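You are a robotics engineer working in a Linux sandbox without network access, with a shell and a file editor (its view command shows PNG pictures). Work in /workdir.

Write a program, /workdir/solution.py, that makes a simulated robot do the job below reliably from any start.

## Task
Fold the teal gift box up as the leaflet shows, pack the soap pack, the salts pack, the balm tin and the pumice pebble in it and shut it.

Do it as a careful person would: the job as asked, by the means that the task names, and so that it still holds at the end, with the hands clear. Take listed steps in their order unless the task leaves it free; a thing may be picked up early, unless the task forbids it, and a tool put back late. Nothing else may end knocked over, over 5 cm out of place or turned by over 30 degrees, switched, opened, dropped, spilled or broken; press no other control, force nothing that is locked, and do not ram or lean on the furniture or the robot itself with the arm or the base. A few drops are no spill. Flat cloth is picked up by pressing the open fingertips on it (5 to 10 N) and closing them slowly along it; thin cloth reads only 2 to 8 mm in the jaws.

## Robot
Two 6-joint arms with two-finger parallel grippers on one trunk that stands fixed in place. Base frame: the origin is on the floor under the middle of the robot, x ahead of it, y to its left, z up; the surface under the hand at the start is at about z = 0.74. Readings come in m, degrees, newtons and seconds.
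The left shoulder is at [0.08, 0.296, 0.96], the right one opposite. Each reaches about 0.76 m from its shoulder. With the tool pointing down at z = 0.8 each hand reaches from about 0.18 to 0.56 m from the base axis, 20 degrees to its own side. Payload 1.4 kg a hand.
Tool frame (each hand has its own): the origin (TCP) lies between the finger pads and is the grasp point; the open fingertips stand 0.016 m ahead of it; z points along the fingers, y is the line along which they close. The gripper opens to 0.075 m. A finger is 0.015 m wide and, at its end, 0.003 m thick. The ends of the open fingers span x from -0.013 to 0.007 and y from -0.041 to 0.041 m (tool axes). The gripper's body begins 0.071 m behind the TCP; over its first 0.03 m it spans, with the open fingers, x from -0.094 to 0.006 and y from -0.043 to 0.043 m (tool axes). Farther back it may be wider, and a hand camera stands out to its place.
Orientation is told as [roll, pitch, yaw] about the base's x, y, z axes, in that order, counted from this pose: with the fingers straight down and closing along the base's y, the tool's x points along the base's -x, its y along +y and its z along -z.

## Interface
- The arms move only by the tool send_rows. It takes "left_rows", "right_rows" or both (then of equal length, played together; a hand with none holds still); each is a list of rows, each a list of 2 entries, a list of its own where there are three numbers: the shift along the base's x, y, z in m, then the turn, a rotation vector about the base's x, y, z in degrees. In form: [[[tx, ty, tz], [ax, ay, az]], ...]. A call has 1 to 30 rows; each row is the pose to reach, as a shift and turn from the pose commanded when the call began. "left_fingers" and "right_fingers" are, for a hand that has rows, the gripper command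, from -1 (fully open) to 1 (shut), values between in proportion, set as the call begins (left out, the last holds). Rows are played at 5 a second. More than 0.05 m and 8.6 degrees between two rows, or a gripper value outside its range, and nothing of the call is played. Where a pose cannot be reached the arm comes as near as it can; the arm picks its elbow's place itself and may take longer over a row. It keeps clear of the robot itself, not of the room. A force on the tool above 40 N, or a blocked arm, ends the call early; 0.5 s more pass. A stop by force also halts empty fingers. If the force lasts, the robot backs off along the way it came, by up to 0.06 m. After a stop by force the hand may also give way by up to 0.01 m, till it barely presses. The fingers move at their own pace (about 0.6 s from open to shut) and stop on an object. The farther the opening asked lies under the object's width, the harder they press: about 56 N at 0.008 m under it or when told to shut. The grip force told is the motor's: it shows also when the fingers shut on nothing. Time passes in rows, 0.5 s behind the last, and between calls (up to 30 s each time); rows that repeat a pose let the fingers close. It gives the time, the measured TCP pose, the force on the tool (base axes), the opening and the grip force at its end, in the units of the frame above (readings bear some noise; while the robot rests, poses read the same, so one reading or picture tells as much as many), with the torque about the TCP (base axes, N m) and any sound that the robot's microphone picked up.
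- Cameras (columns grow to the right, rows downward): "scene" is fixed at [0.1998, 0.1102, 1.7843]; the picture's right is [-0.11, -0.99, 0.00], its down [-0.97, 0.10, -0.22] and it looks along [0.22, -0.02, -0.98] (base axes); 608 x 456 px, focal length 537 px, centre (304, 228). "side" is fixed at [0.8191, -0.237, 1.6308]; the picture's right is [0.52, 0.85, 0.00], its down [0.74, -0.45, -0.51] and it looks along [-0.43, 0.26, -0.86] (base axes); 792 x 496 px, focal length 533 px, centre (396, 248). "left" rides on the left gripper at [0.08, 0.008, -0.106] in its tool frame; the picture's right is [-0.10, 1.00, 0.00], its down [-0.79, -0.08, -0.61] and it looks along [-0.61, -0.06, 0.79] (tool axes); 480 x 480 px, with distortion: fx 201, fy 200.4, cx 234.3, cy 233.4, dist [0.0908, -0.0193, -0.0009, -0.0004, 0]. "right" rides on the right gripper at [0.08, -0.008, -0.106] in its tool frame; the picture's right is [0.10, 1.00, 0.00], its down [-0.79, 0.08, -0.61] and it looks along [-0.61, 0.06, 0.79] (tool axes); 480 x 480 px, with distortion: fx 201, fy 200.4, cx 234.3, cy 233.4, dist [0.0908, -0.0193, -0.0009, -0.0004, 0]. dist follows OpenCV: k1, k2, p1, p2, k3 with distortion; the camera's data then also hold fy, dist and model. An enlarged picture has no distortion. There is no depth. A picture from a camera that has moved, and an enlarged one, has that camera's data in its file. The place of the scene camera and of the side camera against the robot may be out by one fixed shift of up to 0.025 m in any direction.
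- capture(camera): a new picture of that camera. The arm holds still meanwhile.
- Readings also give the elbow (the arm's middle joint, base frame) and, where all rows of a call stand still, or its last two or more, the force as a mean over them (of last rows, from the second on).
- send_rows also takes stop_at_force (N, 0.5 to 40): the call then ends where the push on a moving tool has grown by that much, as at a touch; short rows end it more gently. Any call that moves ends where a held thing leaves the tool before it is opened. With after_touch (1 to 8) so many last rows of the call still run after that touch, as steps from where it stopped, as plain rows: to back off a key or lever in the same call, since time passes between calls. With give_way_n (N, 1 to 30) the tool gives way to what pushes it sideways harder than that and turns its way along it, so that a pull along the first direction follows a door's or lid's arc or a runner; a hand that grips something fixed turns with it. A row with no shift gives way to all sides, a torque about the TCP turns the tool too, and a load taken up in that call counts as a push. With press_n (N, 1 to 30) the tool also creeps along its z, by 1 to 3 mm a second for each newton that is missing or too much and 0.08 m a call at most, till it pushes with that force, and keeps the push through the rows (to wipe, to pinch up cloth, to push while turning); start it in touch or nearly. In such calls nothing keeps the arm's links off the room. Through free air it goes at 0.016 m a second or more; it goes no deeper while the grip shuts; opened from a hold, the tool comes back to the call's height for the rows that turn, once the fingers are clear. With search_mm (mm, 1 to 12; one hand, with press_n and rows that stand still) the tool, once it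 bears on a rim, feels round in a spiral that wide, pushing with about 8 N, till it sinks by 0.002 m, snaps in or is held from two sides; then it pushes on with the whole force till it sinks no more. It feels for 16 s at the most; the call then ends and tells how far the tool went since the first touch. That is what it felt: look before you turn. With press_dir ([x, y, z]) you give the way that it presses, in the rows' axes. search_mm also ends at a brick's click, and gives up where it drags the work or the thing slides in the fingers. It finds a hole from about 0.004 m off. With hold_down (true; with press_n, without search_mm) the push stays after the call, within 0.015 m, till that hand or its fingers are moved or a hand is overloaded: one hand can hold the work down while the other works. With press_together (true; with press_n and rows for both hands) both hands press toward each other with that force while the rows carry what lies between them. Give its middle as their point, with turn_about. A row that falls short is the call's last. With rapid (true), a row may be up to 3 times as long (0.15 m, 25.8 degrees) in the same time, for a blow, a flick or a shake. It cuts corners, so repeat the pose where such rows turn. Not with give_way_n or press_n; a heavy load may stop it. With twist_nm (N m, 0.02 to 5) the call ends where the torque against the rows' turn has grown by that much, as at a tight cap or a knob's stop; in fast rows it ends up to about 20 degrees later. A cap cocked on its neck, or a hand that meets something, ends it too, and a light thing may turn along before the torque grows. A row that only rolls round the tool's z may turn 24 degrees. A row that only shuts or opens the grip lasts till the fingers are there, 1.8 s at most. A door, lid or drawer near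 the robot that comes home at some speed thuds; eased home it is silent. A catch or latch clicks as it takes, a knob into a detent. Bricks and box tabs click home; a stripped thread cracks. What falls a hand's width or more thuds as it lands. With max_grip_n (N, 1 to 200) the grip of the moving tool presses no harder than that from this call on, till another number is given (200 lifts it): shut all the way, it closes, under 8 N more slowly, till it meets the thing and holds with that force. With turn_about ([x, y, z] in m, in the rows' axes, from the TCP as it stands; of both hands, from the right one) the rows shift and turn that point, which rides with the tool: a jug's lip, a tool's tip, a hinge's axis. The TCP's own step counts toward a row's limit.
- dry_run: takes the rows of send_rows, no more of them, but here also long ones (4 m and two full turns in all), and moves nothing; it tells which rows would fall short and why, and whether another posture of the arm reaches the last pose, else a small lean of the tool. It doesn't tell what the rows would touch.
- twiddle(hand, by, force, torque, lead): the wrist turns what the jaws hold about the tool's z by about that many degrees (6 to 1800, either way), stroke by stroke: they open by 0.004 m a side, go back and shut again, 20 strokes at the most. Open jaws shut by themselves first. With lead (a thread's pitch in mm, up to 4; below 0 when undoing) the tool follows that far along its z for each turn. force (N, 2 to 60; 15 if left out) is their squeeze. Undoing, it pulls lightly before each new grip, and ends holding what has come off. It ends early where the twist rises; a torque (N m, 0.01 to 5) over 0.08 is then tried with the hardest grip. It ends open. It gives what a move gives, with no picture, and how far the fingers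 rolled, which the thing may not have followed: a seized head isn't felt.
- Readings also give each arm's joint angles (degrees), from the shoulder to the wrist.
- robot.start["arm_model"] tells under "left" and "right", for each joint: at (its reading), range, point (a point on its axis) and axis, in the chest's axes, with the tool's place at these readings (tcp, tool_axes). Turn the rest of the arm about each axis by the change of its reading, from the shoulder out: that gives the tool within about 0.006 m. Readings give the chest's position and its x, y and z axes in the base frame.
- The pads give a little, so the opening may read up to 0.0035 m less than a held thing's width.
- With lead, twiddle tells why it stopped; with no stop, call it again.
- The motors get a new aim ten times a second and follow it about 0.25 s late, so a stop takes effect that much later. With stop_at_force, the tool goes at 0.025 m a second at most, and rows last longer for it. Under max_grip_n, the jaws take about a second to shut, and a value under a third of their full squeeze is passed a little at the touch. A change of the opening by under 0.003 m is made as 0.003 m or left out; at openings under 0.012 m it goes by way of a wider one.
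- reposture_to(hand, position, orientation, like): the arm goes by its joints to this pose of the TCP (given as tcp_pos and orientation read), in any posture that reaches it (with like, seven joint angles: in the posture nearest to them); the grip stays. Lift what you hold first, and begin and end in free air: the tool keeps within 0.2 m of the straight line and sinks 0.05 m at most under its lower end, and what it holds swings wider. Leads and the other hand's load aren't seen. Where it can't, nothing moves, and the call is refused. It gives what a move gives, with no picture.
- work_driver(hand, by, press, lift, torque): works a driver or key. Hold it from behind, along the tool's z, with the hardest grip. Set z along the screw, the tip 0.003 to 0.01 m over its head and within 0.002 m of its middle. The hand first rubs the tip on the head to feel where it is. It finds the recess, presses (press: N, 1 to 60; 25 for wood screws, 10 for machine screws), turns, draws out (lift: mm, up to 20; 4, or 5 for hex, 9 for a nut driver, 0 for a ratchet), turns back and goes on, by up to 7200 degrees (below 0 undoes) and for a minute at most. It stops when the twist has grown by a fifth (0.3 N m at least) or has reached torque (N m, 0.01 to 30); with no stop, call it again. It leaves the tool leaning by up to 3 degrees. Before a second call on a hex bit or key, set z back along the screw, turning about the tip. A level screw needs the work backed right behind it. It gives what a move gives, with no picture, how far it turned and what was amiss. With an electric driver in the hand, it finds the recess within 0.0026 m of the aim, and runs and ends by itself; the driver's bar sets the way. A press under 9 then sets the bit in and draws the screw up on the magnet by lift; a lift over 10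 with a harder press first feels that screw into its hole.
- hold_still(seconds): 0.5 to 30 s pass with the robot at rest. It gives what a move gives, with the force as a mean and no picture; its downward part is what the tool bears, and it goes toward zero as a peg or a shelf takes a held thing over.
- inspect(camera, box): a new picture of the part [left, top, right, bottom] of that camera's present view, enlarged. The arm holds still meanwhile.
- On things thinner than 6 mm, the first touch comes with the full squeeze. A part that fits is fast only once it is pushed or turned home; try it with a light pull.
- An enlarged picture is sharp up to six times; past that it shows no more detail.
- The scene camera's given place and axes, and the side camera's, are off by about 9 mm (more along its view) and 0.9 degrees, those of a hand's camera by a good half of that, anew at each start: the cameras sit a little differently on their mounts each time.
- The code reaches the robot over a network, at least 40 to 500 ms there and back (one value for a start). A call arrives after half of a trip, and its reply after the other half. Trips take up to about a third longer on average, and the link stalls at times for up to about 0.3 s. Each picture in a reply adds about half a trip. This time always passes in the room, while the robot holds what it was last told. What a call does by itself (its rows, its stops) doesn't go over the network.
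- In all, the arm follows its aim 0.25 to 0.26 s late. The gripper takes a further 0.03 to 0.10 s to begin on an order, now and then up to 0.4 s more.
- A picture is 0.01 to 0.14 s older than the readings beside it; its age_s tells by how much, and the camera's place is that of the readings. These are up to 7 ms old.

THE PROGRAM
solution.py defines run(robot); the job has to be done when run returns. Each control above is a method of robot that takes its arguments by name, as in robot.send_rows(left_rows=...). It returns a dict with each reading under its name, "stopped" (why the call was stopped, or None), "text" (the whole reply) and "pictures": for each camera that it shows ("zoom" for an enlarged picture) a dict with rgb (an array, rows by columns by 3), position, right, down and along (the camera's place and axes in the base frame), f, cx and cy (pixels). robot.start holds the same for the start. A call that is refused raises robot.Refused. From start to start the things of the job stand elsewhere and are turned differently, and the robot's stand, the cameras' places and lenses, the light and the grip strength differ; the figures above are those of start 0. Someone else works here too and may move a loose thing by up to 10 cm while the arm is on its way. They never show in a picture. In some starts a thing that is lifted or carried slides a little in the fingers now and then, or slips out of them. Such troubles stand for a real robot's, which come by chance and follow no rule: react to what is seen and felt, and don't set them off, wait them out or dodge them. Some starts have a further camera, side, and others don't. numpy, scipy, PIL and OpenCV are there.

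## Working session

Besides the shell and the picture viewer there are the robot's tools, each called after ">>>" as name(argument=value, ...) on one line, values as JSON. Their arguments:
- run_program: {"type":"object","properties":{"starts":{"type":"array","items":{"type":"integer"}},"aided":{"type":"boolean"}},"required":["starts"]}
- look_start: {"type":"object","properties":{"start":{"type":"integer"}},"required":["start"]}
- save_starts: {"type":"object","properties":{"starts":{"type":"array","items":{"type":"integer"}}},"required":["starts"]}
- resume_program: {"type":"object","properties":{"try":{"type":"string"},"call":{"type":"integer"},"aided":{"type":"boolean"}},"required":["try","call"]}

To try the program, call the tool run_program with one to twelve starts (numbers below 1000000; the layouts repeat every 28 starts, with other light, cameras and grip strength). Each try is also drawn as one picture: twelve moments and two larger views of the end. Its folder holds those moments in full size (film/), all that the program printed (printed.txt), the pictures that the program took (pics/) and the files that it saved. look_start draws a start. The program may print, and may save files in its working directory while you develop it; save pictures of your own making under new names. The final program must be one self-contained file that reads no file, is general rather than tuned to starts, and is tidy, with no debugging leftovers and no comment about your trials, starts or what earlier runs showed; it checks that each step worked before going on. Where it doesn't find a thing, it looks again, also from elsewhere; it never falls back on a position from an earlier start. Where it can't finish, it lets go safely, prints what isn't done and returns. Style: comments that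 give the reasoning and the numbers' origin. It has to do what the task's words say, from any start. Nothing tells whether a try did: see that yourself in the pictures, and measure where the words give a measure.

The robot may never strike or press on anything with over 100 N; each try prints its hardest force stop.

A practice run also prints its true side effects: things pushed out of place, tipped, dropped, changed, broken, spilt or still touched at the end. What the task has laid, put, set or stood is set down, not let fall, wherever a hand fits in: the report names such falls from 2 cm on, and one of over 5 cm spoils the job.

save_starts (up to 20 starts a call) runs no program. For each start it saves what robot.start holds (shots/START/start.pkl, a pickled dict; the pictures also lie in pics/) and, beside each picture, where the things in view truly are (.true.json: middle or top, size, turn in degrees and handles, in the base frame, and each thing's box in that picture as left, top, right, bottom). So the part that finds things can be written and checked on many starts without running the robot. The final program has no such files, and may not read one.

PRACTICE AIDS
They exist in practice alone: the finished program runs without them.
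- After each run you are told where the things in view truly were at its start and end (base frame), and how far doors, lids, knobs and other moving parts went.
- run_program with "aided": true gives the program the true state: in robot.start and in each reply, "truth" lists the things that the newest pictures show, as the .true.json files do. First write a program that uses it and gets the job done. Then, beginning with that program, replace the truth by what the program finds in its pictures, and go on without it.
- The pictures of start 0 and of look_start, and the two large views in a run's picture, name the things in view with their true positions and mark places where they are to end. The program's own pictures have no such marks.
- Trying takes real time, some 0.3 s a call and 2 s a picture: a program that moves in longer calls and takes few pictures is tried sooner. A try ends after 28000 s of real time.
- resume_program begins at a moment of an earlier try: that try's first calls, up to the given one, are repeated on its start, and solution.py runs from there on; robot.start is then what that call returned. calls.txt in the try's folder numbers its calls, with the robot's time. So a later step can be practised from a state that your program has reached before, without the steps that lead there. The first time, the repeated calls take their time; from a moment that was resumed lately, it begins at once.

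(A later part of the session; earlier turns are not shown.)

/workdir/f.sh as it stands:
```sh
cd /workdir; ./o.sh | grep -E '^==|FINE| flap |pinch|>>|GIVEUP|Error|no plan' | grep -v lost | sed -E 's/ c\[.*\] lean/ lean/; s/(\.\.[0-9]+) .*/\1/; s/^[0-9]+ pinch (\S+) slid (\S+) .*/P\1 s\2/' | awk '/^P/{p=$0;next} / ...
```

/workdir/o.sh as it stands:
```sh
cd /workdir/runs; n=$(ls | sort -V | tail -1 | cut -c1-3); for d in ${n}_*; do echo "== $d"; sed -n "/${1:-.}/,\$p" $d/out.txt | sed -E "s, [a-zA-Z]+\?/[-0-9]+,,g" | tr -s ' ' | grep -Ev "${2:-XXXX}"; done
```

```bash
cd /workdir && ./f.sh
```

```text
== 083_start22
19 flap lid flap right lean 0 0..60
P-4.7 s10  0.7/4.6 w56 g15 | 0.6/5.0 w54 g15 | 2.5/7.8 w54 g15 | 5.3/11.9 w54 g14 | 8.3/16.1 w53 g14 | 12.1/21.3 w53 g14 | 18.8/28.6 w48 g9
32 flap lid flap right lean 0 0..60
60 flap far wing right lean 0 0..60
P-4.7 s9  0.7/4.8 w57 g8 | -1.4/2.6 w57 g15 | 3.0/9.5 w56 g14 | 5.5/13.2 w56 g15 | 7.0/0.1 w38 g0 | 9.5/0.1 w27 g0
P-3.5 s6  1.3/5.7 w60 g6 | -0.7/3.3 w60 g15 | 3.9/10.0 w60 g15 | 4.7/0.3 w36 g0 | 6.6/0.3 w29 g0
P-3.4 s4  1.3/5.3 w60 g6 | -0.6/3.2 w60 g15 | 3.9/10.0 w60 g15 | 4.8/0.3 w32 g0 | 6.7/0.3 w29 g0
P-3.2 s5  1.7/6.3 w61 g6 | -0.2/4.3 w61 g15 | 4.1/11.2 w61 g14 | 4.6/0.1 w30 g0
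108 flap far side left lean -6 0..60
P-4.7 s11  0.9/3.3 w54 g8 | -1.6/1.5 w50 g14 | 3.1/6.7 w48 g12 | 6.5/9.6 w46 g15 | 9.5/12.7 w45 g14 | 13.0/15.9 w44 g15 | 17.2/0.1 w35 g0
P-4.3 s10  1.3/4.0 w52 g7 | -1.3/2.2 w49 g14 | 3.5/7.3 w46 g14 | 6.6/10.1 w44 g15 | 9.0/12.5 w44 g16 | 12.9/16.4 w44 g16 | 16.9/0.5 w35 g0
P-3.3 s3  1.5/6.0 w61 g8 | -0.9/4.1 w58 g16 | 4.4/10.3 w54 g11 | 8.0/13.5 w48 g10 | 11.0/16.2 w46 g14 | 15.3/20.4 w45 g15
P-2.8 s5  1.4/8.6 w60 g9 | -0.4/7.7 w58 g15 | 4.6/13.2 w57 g16 | 7.6/16.6 w54 g11 | 11.1/19.6 w48 g10 | 15.7/23.4 w45 g15
== 083_start3
19 flap lid flap right lean 0 0..55
P-4.7 s3  0.5/4.3 w64 g6 | 0.5/4.7 w64 g16 | 3.6/9.9 w64 g14 | 6.8/15.4 w64 g16 | 10.1/21.0 w63 g16 | 13.9/27.5 w62 g15 | 22.1/31.0 w45 g7
32 flap lid flap right lean 0 0..50
58 flap far wing right lean 0 0..60
P-4.7 s14  1.4/5.7 w52 g9 | -2.1/2.3 w52 g17 | 2.3/8.1 w52 g16 | 5.3/12.1 w51 g14 | 7.0/0.1 w30 g0
P-3.5 s5  1.8/6.2 w60 g9 | -0.6/4.0 w60 g17 | 3.6/10.6 w59 g14 | 4.9/0.1 w35 g0 | 7.2/0.1 w28 g0
P-3.4 s8  1.3/0.5 w47 g0 | -2.7/-0.0 w29 g0
P-3.1 s5  2.0/6.6 w62 g8 | -0.5/4.2 w62 g17 | 4.2/11.7 w62 g15 | 4.4/0.1 w28 g0
102 flap far side left lean -6 0..60
P-4.7 s11  0.6/3.5 w59 g7 | -1.6/1.6 w57 g17 | 3.6/7.7 w53 g12 | 6.5/10.6 w50 g11 | 10.1/13.7 w46 g13 | 14.0/17.1 w44 g17 | 16.8/0.7 w36 g0
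P-3.2 s7  1.9/6.0 w58 g6 | -0.0/4.6 w56 g17 | 4.9/10.0 w52 g11 | 8.0/13.1 w49 g11 | 11.0/15.6 w46 g14 | 15.2/19.6 w44 g17 | 19.1/2.4 w35 g0
P-2.6 s0  1.6/9.1 w67 g7 | 1.5/9.5 w63 g12 | 6.2/12.0 w58 g11 | 9.5/14.9 w52 g11 | 13.2/17.1 w44 g10 | 17.4/21.3 w44 g17 | 19.8/3.4 w36 g0
P-3.2 s1  1.3/10.4 w64 g8 | 0.2/9.9 w61 g18 | 4.7/15.6 w57 g11 | 8.3/19.1 w51 g10 | 12.2/15.9 w45 g12 | 15.9/19.5 w44 g16 | 19.9/2.9 w36 g0
== 083_start9
19 flap lid flap right lean 12 0..60
P-4.7 s3  0.4/3.2 w56 g9 | -0.4/2.3 w55 g12 | 2.6/6.8 w55 g11 | 5.2/10.7 w54 g17 | 7.6/14.3 w54 g15 | 11.4/19.8 w54 g13 | 17.6/28.6 w52 g12
32 flap lid flap right lean 6 0..55
60 flap far wing right lean 0 0..60
P-4.7 s11  0.7/5.9 w60 g14 | -1.7/4.0 w60 g15 | 2.5/10.3 w60 g13 | 5.5/15.1 w60 g10 | 8.3/19.6 w60 g15 | 12.2/25.8 w59 g12 | 16.7/11.1 w28 g0
77 flap far side left lean -12 0..55
P-4.7 s9  0.8/3.9 w58 g9 | -1.7/1.9 w57 g12 | 2.3/6.8 w56 g12 | 5.3/10.5 w56 g11 | 8.6/14.6 w55 g13 | 12.2/19.1 w55 g11 | 16.5/4.0 w36 g0
P-3.3 s8  2.1/9.7 w56 g11 | -0.5/7.6 w55 g12 | 3.8/12.7 w55 g12 | 6.8/16.2 w54 g14 | 9.1/19.1 w54 g13 | 13.2/20.1 w54 g11 | 17.8/5.2 w37 g0
P-3.2 s1  1.4/9.6 w64 g7 | -0.6/7.9 w63 g13 | 4.2/14.5 w63 g11 | 6.7/17.6 w62 g12 | 9.4/20.2 w62 g11 | 12.3/5.8 w43 g0 | 17.2/5.8 w36 g0
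P-4.1 s5  1.1/10.9 w60 g8 | -1.2/9.1 w59 g12 | 3.3/14.8 w58 g14 | 6.1/18.4 w57 g12 | 8.8/22.0 w57 g11 | 13.1/26.9 w55 g10 | 19.2/22.3 w44 g16
```

```bash
cd /workdir && wc src/*.py && cat b.sh && cat dev/s1.py && cat f.sh
```

```text
   306   1836  13780 src/p1.py
   512   3525  28038 src/p2.py
  1080   7031  58956 src/p3.py
  1898  12392 100774 total
cd /workdir; cat src/p[0-9].py dev/dbg.py dev/${M:-main}.py > solution.py; echo "LAST=\"${L:-z}\"" >> solution.py
if [ -n "$1" ]; then echo "STATE='$(base64 -w0 runs/$1/mark_$2.pkl)'" >> solution.py; grep "MARK $2 " runs/$1/out.txt; fi
python3 -m py_compile solution.py
# stroke experiment
CFG=dict(H=4,P=23,G=18,sweep=4.5,fine=True)
def bite(self, flap, press):
    arm = flap.arm
    first = flap.dip or min(flap.level + flap.angle / 2, -1.5)
    span = flap.length * cos(flap.angle - first); d=OPEN-flap.length-7
    if not self.go(arm, *landing(flap.straddle(first, OPEN, press, d)), width=OPEN): return None
    landed = flap.inner_tip()
    sunk = np.clip(landed[2] - CARD, -8, 4)
    tip(flap, "down")
    rocks = np.full(6, first) if flap.dip else np.linspace(first, first + CFG['sweep'], 12)
    if not self.go(arm, *[flap.straddle(rock, span + d, press, d) for rock in rocks], width=span + 2, squeeze=5): return None
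    slid = (flap.inner_tip() - landed) @ flap.out
    tip(flap, "pinch %.1f slid %.0f" % (first, slid))
    if not flap.dip and flap.angle < 4: flap.level += np.interp(slid, (1, 4, 9, 15), (-1, 0, 0, 1))
    return (rocks[-1], sunk) if arm.width > span + 3 else None
def stroke(self, flap, press):
    press=CFG['P']
    arm, hold = flap.arm, self.bite(flap, press)
    low, high = flap.angle - 12, flap.angle + 9
    if hold:
        first, sunk = hold
        span = flap.length * cos(flap.angle - first); d=arm.width-span
        def pose(rock):
            t = flap.crease - flap.out * d + EZ * (sunk + CARD / 2); r=first+rock
            return flap.box.pose(t + flap.ray(r)*(span+d)/2 + flap.ray(r + 90) * 5 * abs(sin(flap.lean)), flap.axes(r), -EZ * press-flap.out*CFG['H'], t)
        def brief():
            y=arm.pose.R[:,1]@self.box.axes; y*=np.sign(y@flap.out)
            return '%.1f/%s w%.0f g%.0f'%(np.degrees(np.arcsin(y[2])),'%.1f'%G['an'][flap.name] if flap.name in G['an'] else '?',arm.width,arm.squeeze)
        out=[brief()]
        self.go(arm,pose(0),pose(0),width=span-12,squeeze=CFG['G']); out.append(brief())
        for rock in (4,7,10,14,20):
            if arm.width<span-9 or not self.go(arm,pose(rock-1.5),pose(rock)): break
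            out.append(brief())
        log('FINE',' | '.join(out))
        tip(flap, "rock")
        high = max(high + 3, 0.75 * 22 * (arm.width > span - 9))
    if arm.load.any(): self.go(arm, pressing(arm.goal, 3))
    self.go(arm, raised(arm.goal, 0), width=OPEN, wait=1)
    self.go(arm, raised(arm.goal, 20))
    return np.arange(max(low, 0), high + 1, 3)
def test(j,name):
    flap = j.plan_flap(name, j.box)[1]
    if flap is None: return log('no plan',name)
    j.park(j.motion.other(flap.arm)); j.hover(flap)
    note("flap %s %s c%s f%s lean %d %d..%d" % (flap.name, flap.arm.name, flap.crease[:2], flap.facing[:2], flap.lean, flap.dip, flap.last))
    ob=Job.bite; Job.bite=bite
    for k in range(4):
        j.look(flap.arm, 5, [shapes(flap.name, stroke(j,flap,0))])
        if flap.angle>6: break
    Job.bite=ob
def main(j):
    j.find_blank(); j.survey()
    test(j,'lid flap'); j.carry(vec(406,50,0)); j.done='a'; mark('a')
    for n in('far wing','far side'): test(j,n)
cd /workdir; ./o.sh | grep -E '^==|FINE| flap |pinch|>>|GIVEUP|Error|no plan' | grep -v lost | sed -E 's/ c\[.*\] lean/ lean/; s/(\.\.[0-9]+) .*/\1/; s/^[0-9]+ pinch (\S+) slid (\S+) .*/P\1 s\2/' | awk '/^P/{p=$0;next} /^FINE/{print p,substr($0,5);next} {print}'
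```

```bash
cd /workdir && sed -n 1,420p src/p3.py
```

```text
# ----------------------------------------------------------------------------------------------- the job

# Where the things go in the box, clear of the lid's wings and flap and with room for the fingers between the rows.
SPOTS = {"soap pack": (43, 33), "pumice pebble": (-43, 33), "salts pack": (41, -36), "balm tin": (-43, -36)}
GENTLE = 12.0  # a squeeze that carries ten times a thing's weight and spares the cartons


def shapes(name, angles):
    return [{name: angle} for angle in angles]


def raised(pose, by, pace=0.7):
    return Pose(pose.p + EZ * by, pose.R, pace=pace)


def pressing(pose, newtons):
    return pose._replace(load=vec(0, 0, -newtons, 0, 0, 0))


def landing(pose):
    """Waypoints down to a pose that presses. The tips touch first and take the load next, for joints that are
    wound up in the air would swing them aside."""
    return raised(pose, 12, 0.35), raised(pose, -6, 0.13), pressing(pose, -0.6 * pose.load[2]), pose


def eased(way):
    """Rows along a way of joint angles that slow down towards its end, so that the arm doesn't swing past it."""
    left = np.r_[0, np.cumsum(np.abs(np.diff(way[::-1], axis=0)).max(1))]  # degrees that remain, from the end back
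    rows = sorted({*left[left > 14], *(each for each in (0, 0.3, 0.8, 1.7, 3.2, 5.7, 9.5, 14) if each < left[-1] + 1e-6)})
    return np.column_stack([np.interp(rows[::-1], left, joint) for joint in np.transpose(way[::-1])])


class Flap:
    """One hand's poses at a flap, in the plane across its crease.

    The jaws straddle the flap: the inner fingertip is on the box's side of the crease, the outer pad at the free
    edge. `rock` leans the hand towards the box; `lean` tilts it along the crease, which only helps the reach.
    """

    INSIDE = 20.0  # where the inner tip comes down; closing draws it about 8 mm towards the crease
    STEEP = 24.0  # from this angle on, the closing jaws turn a flap upright

    def __init__(self, box, name, arm, along, facing, lean):
        self.box, self.name, self.arm, self.lean = box, name, arm, lean * facing
        panel = PANELS[name]
        self.out = panel.out
        self.crease = panel.crease + panel.axis * along
        self.length = panel.length
        self.wide = panel.length + self.INSIDE + 7  # the opening with which the jaws come down
        self.facing = panel.axis * facing
        self.dip, self.last = 0.0, 40.0  # how far the hand may rock either way
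        self.steep = self.STEEP
        self.level = -4.7  # the rock at which both fingertips bear, one on the card and one on the table

    @property
    def angle(self):
        return self.box[self.name]

    def ray(self, angle):
        return self.out * cos(angle) + EZ * sin(angle)

    def axes(self, rock):
        return turn(self.ray(rock) * self.lean) @ tool_axes(self.ray(rock - 90), self.facing)

    def straddle(self, rock, width, press=0.0, inside=0.0, above=0.0, pace=0.7):
        """The inner tip `inside` the crease, pressing."""
        tip = self.crease - self.out * inside + EZ * (above + CARD / 2)
        jaw, corner = self.ray(rock) * width, self.ray(rock + 90) * 5 * abs(sin(self.lean))
        return self.box.pose(tip + jaw / 2 + corner, self.axes(rock), -EZ * press, tip, pace=pace)

    def inner_tip(self):
        pose = self.arm.pose
        across = pose.R[:, 1] @ self.box.axes
        return self.box.from_base(pose.p) - across * np.sign(across @ self.out) * self.arm.width / 2

    def by_faces(self, angle, press=0.0, torque=0.0, pace=0.7, box=None):
        """The flap at this angle, with its outer 22 mm between the pads."""
        box = (box or self.box.pressed()).copy({self.name: angle})
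        pose = box.on(self.name, self.crease + self.out * (self.length - 22), self.axes(-90))
        return pose._replace(load=np.r_[-EZ * press, box.axes @ cross(self.out, EZ) * torque], pace=pace)


class Front:
    """The hands' poses for rolling the front. Places are in the box frame, and pushes go along its y."""

    BRACE = 27.0  # the right hand's opening as a brace, which brings its upper tip 18 mm above the floor

    def __init__(self, box):
        self.box = box
        self.flap = Flap(box, "inner wall", None, -30, -1, 0)
        self.leaning = Flap(box, "inner wall", None, -30, -1, 29)  # lets the left wrist rock outward

    def lifted(self, angle, push=0.0):
        """The left hand holds the inner wall by its faces, with the front wall at this angle."""
        pose = self.flap.by_faces(90 - 0.35 * angle, box=self.box.copy({"front wall": angle}), pace=0.4)
        return pose._replace(load=np.r_[self.box.axes @ self.flap.ray(angle + 90) * push, 0, 0, 0])

    def thumb(self, y, z, width, rock=0.0, push=0.0, press=0.0):
        """The left hand straddles the front; the place is that of its outer tip."""
        tip = vec(-55, y, z)
        middle = tip - self.flap.ray(rock) * width / 2
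        return self.box.pose(middle, self.leaning.axes(rock), vec(0, -push, -press), tip, pace=0.4)

    def brace(self, x, y, z, width=BRACE, push=0.0, press=0.0):
        """The right hand, leaning away from the left one; the place is that of its lower tip."""
        axes = turn(EX * 42) @ tool_axes(vec(-0.07 if width else 0.15, 0, -1), heading(205))
        tip = vec(x, y, z)
        return self.box.pose(tip + axes[:, 1] * width / 2, axes, vec(0, push, -press), tip, pace=0.3)

    def ridge(self, y, z, press=0.0):
        """The left hand's closed fingertips, straight down: only along the fingers can a hand press hard."""
        return self.box.pose(vec(-55, y, z), tool_axes(-EZ, -EY), -EZ * press)


class Lid:
    """The hands' poses for shutting the lid. The right hand pushes it with closed fingers."""

    def __init__(self, box):
        self.box = box

    def axes(self, rock, lean=0.0):
        return self.box.axes @ turn(EX * rock) @ turn(EY * -lean) @ tool_axes(-EZ, -EX)

    def point(self, wall, lid, along):
        """On the lid's outside, so far from its crease."""
        return self.box.copy({"back wall": wall, "lid": lid}).on("lid", vec(0, -139.5 - along, -1), DOWN).p

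    def ramp(self, wall, reach=25.0):
        """The lid's end lies on the back of the leaning fingers, so far from their tips."""
        axes = self.axes(np.interp(wall, (20, 90), (55, 42)))
        return Pose(self.point(wall, 0, 174) + axes @ vec(0, -8, reach), axes, pace=0.45)

    def touch(self, wall, lid, along, press=0.0):
        """The fingertips on the lid; they stand more upright as it comes down."""
        return pressing(Pose(self.point(wall, lid, along), self.axes(42 - lid / 5), pace=0.25), press)

    def wall(self, above):
        """The left hand holds the front wall."""
        return self.box.pose(vec(0, 88, 30 + above), tool_axes(-EZ, -EX), pace=0.3)

    def horn(self, rock, press=0.0, back=0.0):
        """The left hand's closed fingers lie over the front wall like a shoehorn, or so far back from there."""
        axes = self.axes(-rock, 12)
        return pressing(Pose(self.box.to_base(vec(0, 77, 49)) - axes[:, 2] * back, axes, pace=0.3), press)


class Job:
    HOME = vec(405, 50, -6)  # the box's x, y and yaw at which the arms reach all its parts best

    def __init__(self, robot):
        self.motion = Motion(robot)
        self.left, self.right = self.arms = self.motion.arms
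        self.sight = Sight(robot, self.arms)
        self.box = self.sight.box
        self.edge, self.back = None, None  # x of the table's near edge, and of the end of the free space
        self.things = {}  # the last sighting of each thing that is still on the table

    # ------------------------------------------------------------------------------------ getting about

    def go(self, arm, *poses, **options):
        other = self.motion.other(arm)
        if other.pin and not other.load.any():  # a stop takes the pressure off both arms
            self.motion.move({other: [other.pin]})
        return self.motion.move({arm: poses}, **options)

    def sink(self, arm, *poses, **options):
        """Come down slowly to the last pose, in free air, and learn the arm's error for the rest of the way."""
        self.go(arm, *poses[:-1], poses[-1]._replace(pace=0.22), wait=1, **options)
        arm.trim(0.9)

    def clamp(self, arm, pose):
        """Shut the jaws in a pose, and tell whether they hold one card. On one that yields, they take their time."""
        for squeeze in (50, 200, 45, 200):
            if self.go(arm, pose, width=0, squeeze=squeeze, wait=3) and arm.squeeze > 33:
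                break
            where(arm, "weak %d" % squeeze)  #D
        return 1 < arm.width < 4

    def dwell(self):
        """A crease that is held folded for a while keeps 58 % of its angle, instead of 52 %."""
        self.motion.robot.hold_still(seconds=18)

    def rest_pose(self, arm):
        return Pose(vec(270, 480 * arm.side, 940), turn(EZ * 40 * arm.side) @ DOWN)

    def route(self, arm, goal, width):
        """Joint angles that lead up, across and down to a pose, by the lowest way that is clear."""
        start = arm.goal
        others, card = self.motion.other(arm).present_balls(), self.box.balls()
        rest = arm.solve(self.rest_pose(arm))

        def column(pose, height):
            """Straight up from a pose, drawing in towards the shoulder where the arm is too short for that."""
            qs = []
            for z in np.linspace(pose.p[2], max(pose.p[2], height), 2 + int(max(height - pose.p[2], 0) / 40)):
                q = arm.solve(Pose(vec(*pose.p[:2], z), pose.R))
                qs.append(np.clip(q, arm.LOW + arm.offset, arm.HIGH + arm.offset))
            return qs if pose.p[2] < height else qs[:1]

        def across(a, b):
            rows = self.motion.rows_between(arm.chain(a)[0], arm.chain(b)[0])
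            return list(np.linspace(a, b, 2 + int(max(rows / 0.8, np.abs(b - a).max() / 7))))[1:]

        best = None
        for detour, height in itertools.product((False, True), (75, 120, 180, 260)):
            up, down = column(start, TABLE + height), column(goal, TABLE + height)[::-1]
            middle = across(up[-1], rest) + across(rest, down[0]) if detour else across(up[-1], down[0])
            room = 99
            for q in middle[:-1]:
                balls = arm.balls(q, width)
                room = min(room, arm.clearance(q, width, others) + 8, gap(balls, card),
                           (balls[:, 2] - balls[:, 3]).min() - TABLE - THING_HEIGHT)
            if best is None or room > best[0] + 3:
                best = room, up[1:] + middle + down[1:]
            if room > 15:
                break
        note("route %s %.0f" % (arm.name, best[0]), best[0] < 10)  #D
        return best[1]

    def travel(self, arm, goal, width=OPEN):
        for _ in range(3):
            qs = eased([arm.aim + arm.offset, *self.route(arm, raised(goal, 9), max(width or 0, arm.width)), arm.solve(goal)])
            if self.motion.play({arm: [(q, np.zeros(6)) for q in qs]}, width, wait=1):
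                return
        raise GiveUp(f"the {arm.name} arm does not get to where it is needed")

    def release(self, arm):
        """Stop pressing and let go of the card, in that order: a hand that opened under load would hit the table."""
        arm.pin = None
        if arm.load.any():
            self.go(arm, raised(arm.goal, 0), raised(arm.goal, 3, 0.1))
        if 1 < arm.width < 14:
            self.go(arm, raised(arm.pose, 0), width=40, wait=2)

    def park(self, *arms):
        for arm in arms:
            if norm(arm.goal.p - self.rest_pose(arm).p) > 40:
                self.release(arm)
                self.travel(arm, self.rest_pose(arm), None)

    def stand_clear(self):
        for arm in self.arms:
            self.release(arm)
        self.park(*sorted(self.arms, key=lambda arm: -arm.pose.p[2]))

    def obstacles(self, box, but=()):
        """The things on the table and the raised panels, but for those that hang on some creases, as balls."""
        balls = [box.balls([name for name in PANELS if not set(lineage(name)) & set(but)])]
        for name in set(self.things) - set(but):
            thing = self.things[name]
            grid = np.array(list(itertools.product((-1, 0, 1), (-1, 1), (0,)))) * (vec(*THINGS[name], 0) / 2 - 10)
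            balls.append(np.column_stack([grid @ turn(EZ * thing.yaw).T + thing.place + EZ * 9, np.full(6, 13)]))
        return np.vstack(balls)

    def room(self, arm, pose, width, obstacles, others=None):
        """What is to spare in a pose: joint travel, and room to the robot, the table and the obstacles."""
        spare = arm.comfort([pose], width, others)
        if spare < 0:
            return spare
        hand = hand_balls(pose, width)
        return min(spare, (hand[:, 2] - hand[:, 3])[HAND_ABOVE_TIPS].min() - TABLE - 5, gap(hand, obstacles) - 2)

    # ------------------------------------------------------------------------------------------ looking

    def look(self, arm, slid=0.3, moved=()):
        """Look at the box with a hand's camera and the scene camera. If it isn't as expected, look again with
        the arms out of the way, and give False: the hands are then no longer where they were."""
        views = [self.sight.take("scene", self.box.outlines())] + ([self.sight.take(arm.name)] if arm else [])
        good = self.sight.update(views, slid, moved)
        keep(views, self)  #D
        if not good:
            note("LOST %.2f" % self.sight.matched)  #D
            self.stand_clear()
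            self.sight.search(self.sight.take("scene"), np.arange(-60, 61, 6))
            others = [shapes(name, range(0, 125, 5)) for name in CREASES if name in self.sight.bent]
            views = [self.sight.take("scene", self.box.outlines())]
            if not self.sight.update(views, 30, [*moved, *others]):
                keep(views, self)  #D
                raise GiveUp("the box is not seen in the shape it should have")
        return good

    def approach(self, arm, aim, width=OPEN):
        """Bring a hand to the pose that `aim` works out from the box's place, and measure that place from there."""
        for _ in range(3):
            before = self.box.origin
            self.travel(arm, aim(), width)
            if self.look(arm, 2) and norm(self.box.origin - before) < 12:
                arm.trim()
                return
        raise GiveUp("the box is not seen from the hand")

    def survey(self):
        """Find the things on the table in enlarged pictures of its two halves."""
        self.stand_clear()
        self.things = {}
        for side in (1, -1):
            middle, reach = vec(480, side * 350), vec(290, 330)
            corners = [vec(*middle + reach * signs, TABLE) for signs in itertools.product((-1, 1), repeat=2)]
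            for name, thing in find_things(self.sight.take("scene", np.array(corners)), middle, reach, 2).items():
                if thing.misfit <= self.things.get(name, thing).misfit:
                    self.things[name] = thing

    def find_blank(self):
        self.stand_clear()
        self.box.numbers[:2] = 450, 0
        for _ in range(3):
            scene = self.sight.take("scene")
            self.sight.search(scene, np.arange(-180, 180, 6))
            if self.sight.update([scene], 30):
                break
        else:
            raise GiveUp("the flat blank is not in view")
        for x, y, z, yaw in ((400, 240, 940, 0), (330, 170, 930, -75), (400, 290, 880, -95)):
            self.motion.move({arm: [Pose(vec(x, y * arm.side, z), turn(EZ * yaw * arm.side) @ DOWN, pace=0.9)]
                              for arm in self.arms}, width=OPEN)
            for arm in self.arms:
                view = self.sight.take(arm.name)
                self.sight.find_mount(view)
                self.sight.update([view])
        self.sight.place(scene)
        self.edge = self.sight.table_edge(scene) or 150.0
        self.back = self.box.origin[0] + 215  # the leaflet stands behind the blank, just clear of its corners
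        note("edge %s B%s" % (self.edge, berr()))  #D

    # ----------------------------------------------------------------------------------- moving the box

    def way_to(self, place):
        return [self.box.pressed(each) for each in np.linspace(self.box.numbers[:3], place, 4)]

    def berth(self, box):
        """How far the card keeps from the things on the table."""
        hull = cv2.convexHull(box.outlines()[:, :2].astype(np.float32))
        return min((-cv2.pointPolygonTest(hull, thing.place[:2].tolist(), True) - THINGS[name][0] / 2
                    for name, thing in self.things.items() if thing.place[2] == TABLE), default=99)

    def places(self):
        """Places to work at, the best first: near home, and reached without shoving a thing."""
        def cost(place):
            way = self.way_to(place)[1:]
            shove, over = -min(0, *map(self.berth, way)), max(way[-1].outlines()[:, 0].max() - self.back, 0)
            return norm((place - self.HOME) * (1, 0.4, 1.5)) + 2 * shove + 50 * over

        grid = itertools.product(range(378, 480, 14), range(-20, 160, 35), (-20, -13, -6, 0, 7))
        return sorted((place for place in grid if place[0] > self.edge + 65), key=cost)

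    def suit(self, plan, good, what):
        """Get a plan whose merit is good, carrying the box to where there is one. `plan` gives (merit, plan)."""
        def merit(place):  # the box won't end exactly there
            return min(plan(self.box.copy(place=place + vec(4, 5, -1) * error))[0] for error in (-1, 0, 1))

        for lowest in (good, good - 4, good - 10):
            worth, best = plan(self.box)
            if worth >= lowest:
                return best
            merits = {}
            for place in self.places()[:100]:
                merits[place] = merit(place)
                if merits[place] >= good:
                    break
            self.carry(max(merits, key=merits.get))
        raise GiveUp(f"no arm can work at the {what}")

    def carry(self, place):
        """Slide the box by its lid flap, which lies within the right arm's reach wherever the blank is."""
        flap = self.plan_flap("lid flap", self.box, self.way_to(place))[1]
        if flap is None:
            raise GiveUp("the box is out of reach")
        self.park(self.motion.other(flap.arm))
        self.seize(flap)
        aim = self.box.numbers[:3].copy()
        for _ in range(3):
            miss = place - self.box.numbers[:3]
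            if (np.abs(miss) < (4, 10, 2)).all():
                break
            self.go(flap.arm, *[flap.by_faces(90, pace=0.35, box=self.box.pressed(aim + miss * part))
                                for part in (0.25, 0.5, 0.75, 1)], wait=1)
            aim += miss  # the soft arm trails under the box's friction
            self.box.numbers[:3] = place
            there = self.look(None, 10, [shapes("lid flap", [88])])
            note("carried %s to %s B%s" % (self.box.numbers[:3], np.round(place), berr()))  #D
            if not there:
                return
        self.let_go(flap)

    # -------------------------------------------------------------------------------------------- flaps

    def stances(self, name, box, leans):
        """The hand may lean well towards its camera; the other way, the fingers' sloping edges would meet the card."""
        spots = {"side": (0, -50, 50), "wing": (-20, 20), "wall": (0, -22, 22), "flap": (0, -40, 40)}[name[-4:]]
        choices = itertools.product(self.arms, spots, (1, -1), leans)
        return [Flap(box, name, *choice) for choice in choices]

    def plan_flap(self, name, box, way=()):
        """The arm and stance that can rock farthest at a flap, leaning along the crease no more than needed.

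        The hand must also be able to hold the flap with the box at each place along a way.
        """
        obstacles = self.obstacles(box.pressed(), [name])
        plans = []
        for flap in self.stances(name, box, (0, 6, -6, 12, -12)):  # a pad that leans more catches the edge by a corner only
            arm = flap.arm

            def free(rock):
                width = flap.wide if rock < 0 else flap.length
                extreme = flap.by_faces(90 + rock) if rock > 0 else flap.straddle(rock, width, 0, 12, 10)
                return min(self.room(arm, flap.straddle(rock, width, 20, flap.INSIDE * (rock < 0)), width, obstacles),
                           arm.comfort([extreme])) > 2

            # The outer fingertip has to come down either on the table or, with the flap's edge, well beyond it.
            inland = box.to_base(flap.crease + flap.out * flap.length)[0] - self.edge
            room = min(self.room(arm, flap.straddle(0, flap.wide, 0, flap.INSIDE, above), flap.wide,
                                 obstacles) for above in (0, 35))
            if room < 2 or -9 < inland < 16 or inland < 8 - flap.length or not free(-3):
                continue
            if way and arm.comfort([raised(flap.by_faces(90, box=each), up) for each in way for up in (0, 45)]) < 3:
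                continue
            flap.last = max(itertools.takewhile(free, (20, 30, 40, 45, 50, 55, 60)), default=0)
            if inland < 0:  # the outer finger can dip below the table's top
                flap.dip = min(itertools.takewhile(free, (-10, -15, -20)), default=0)
```

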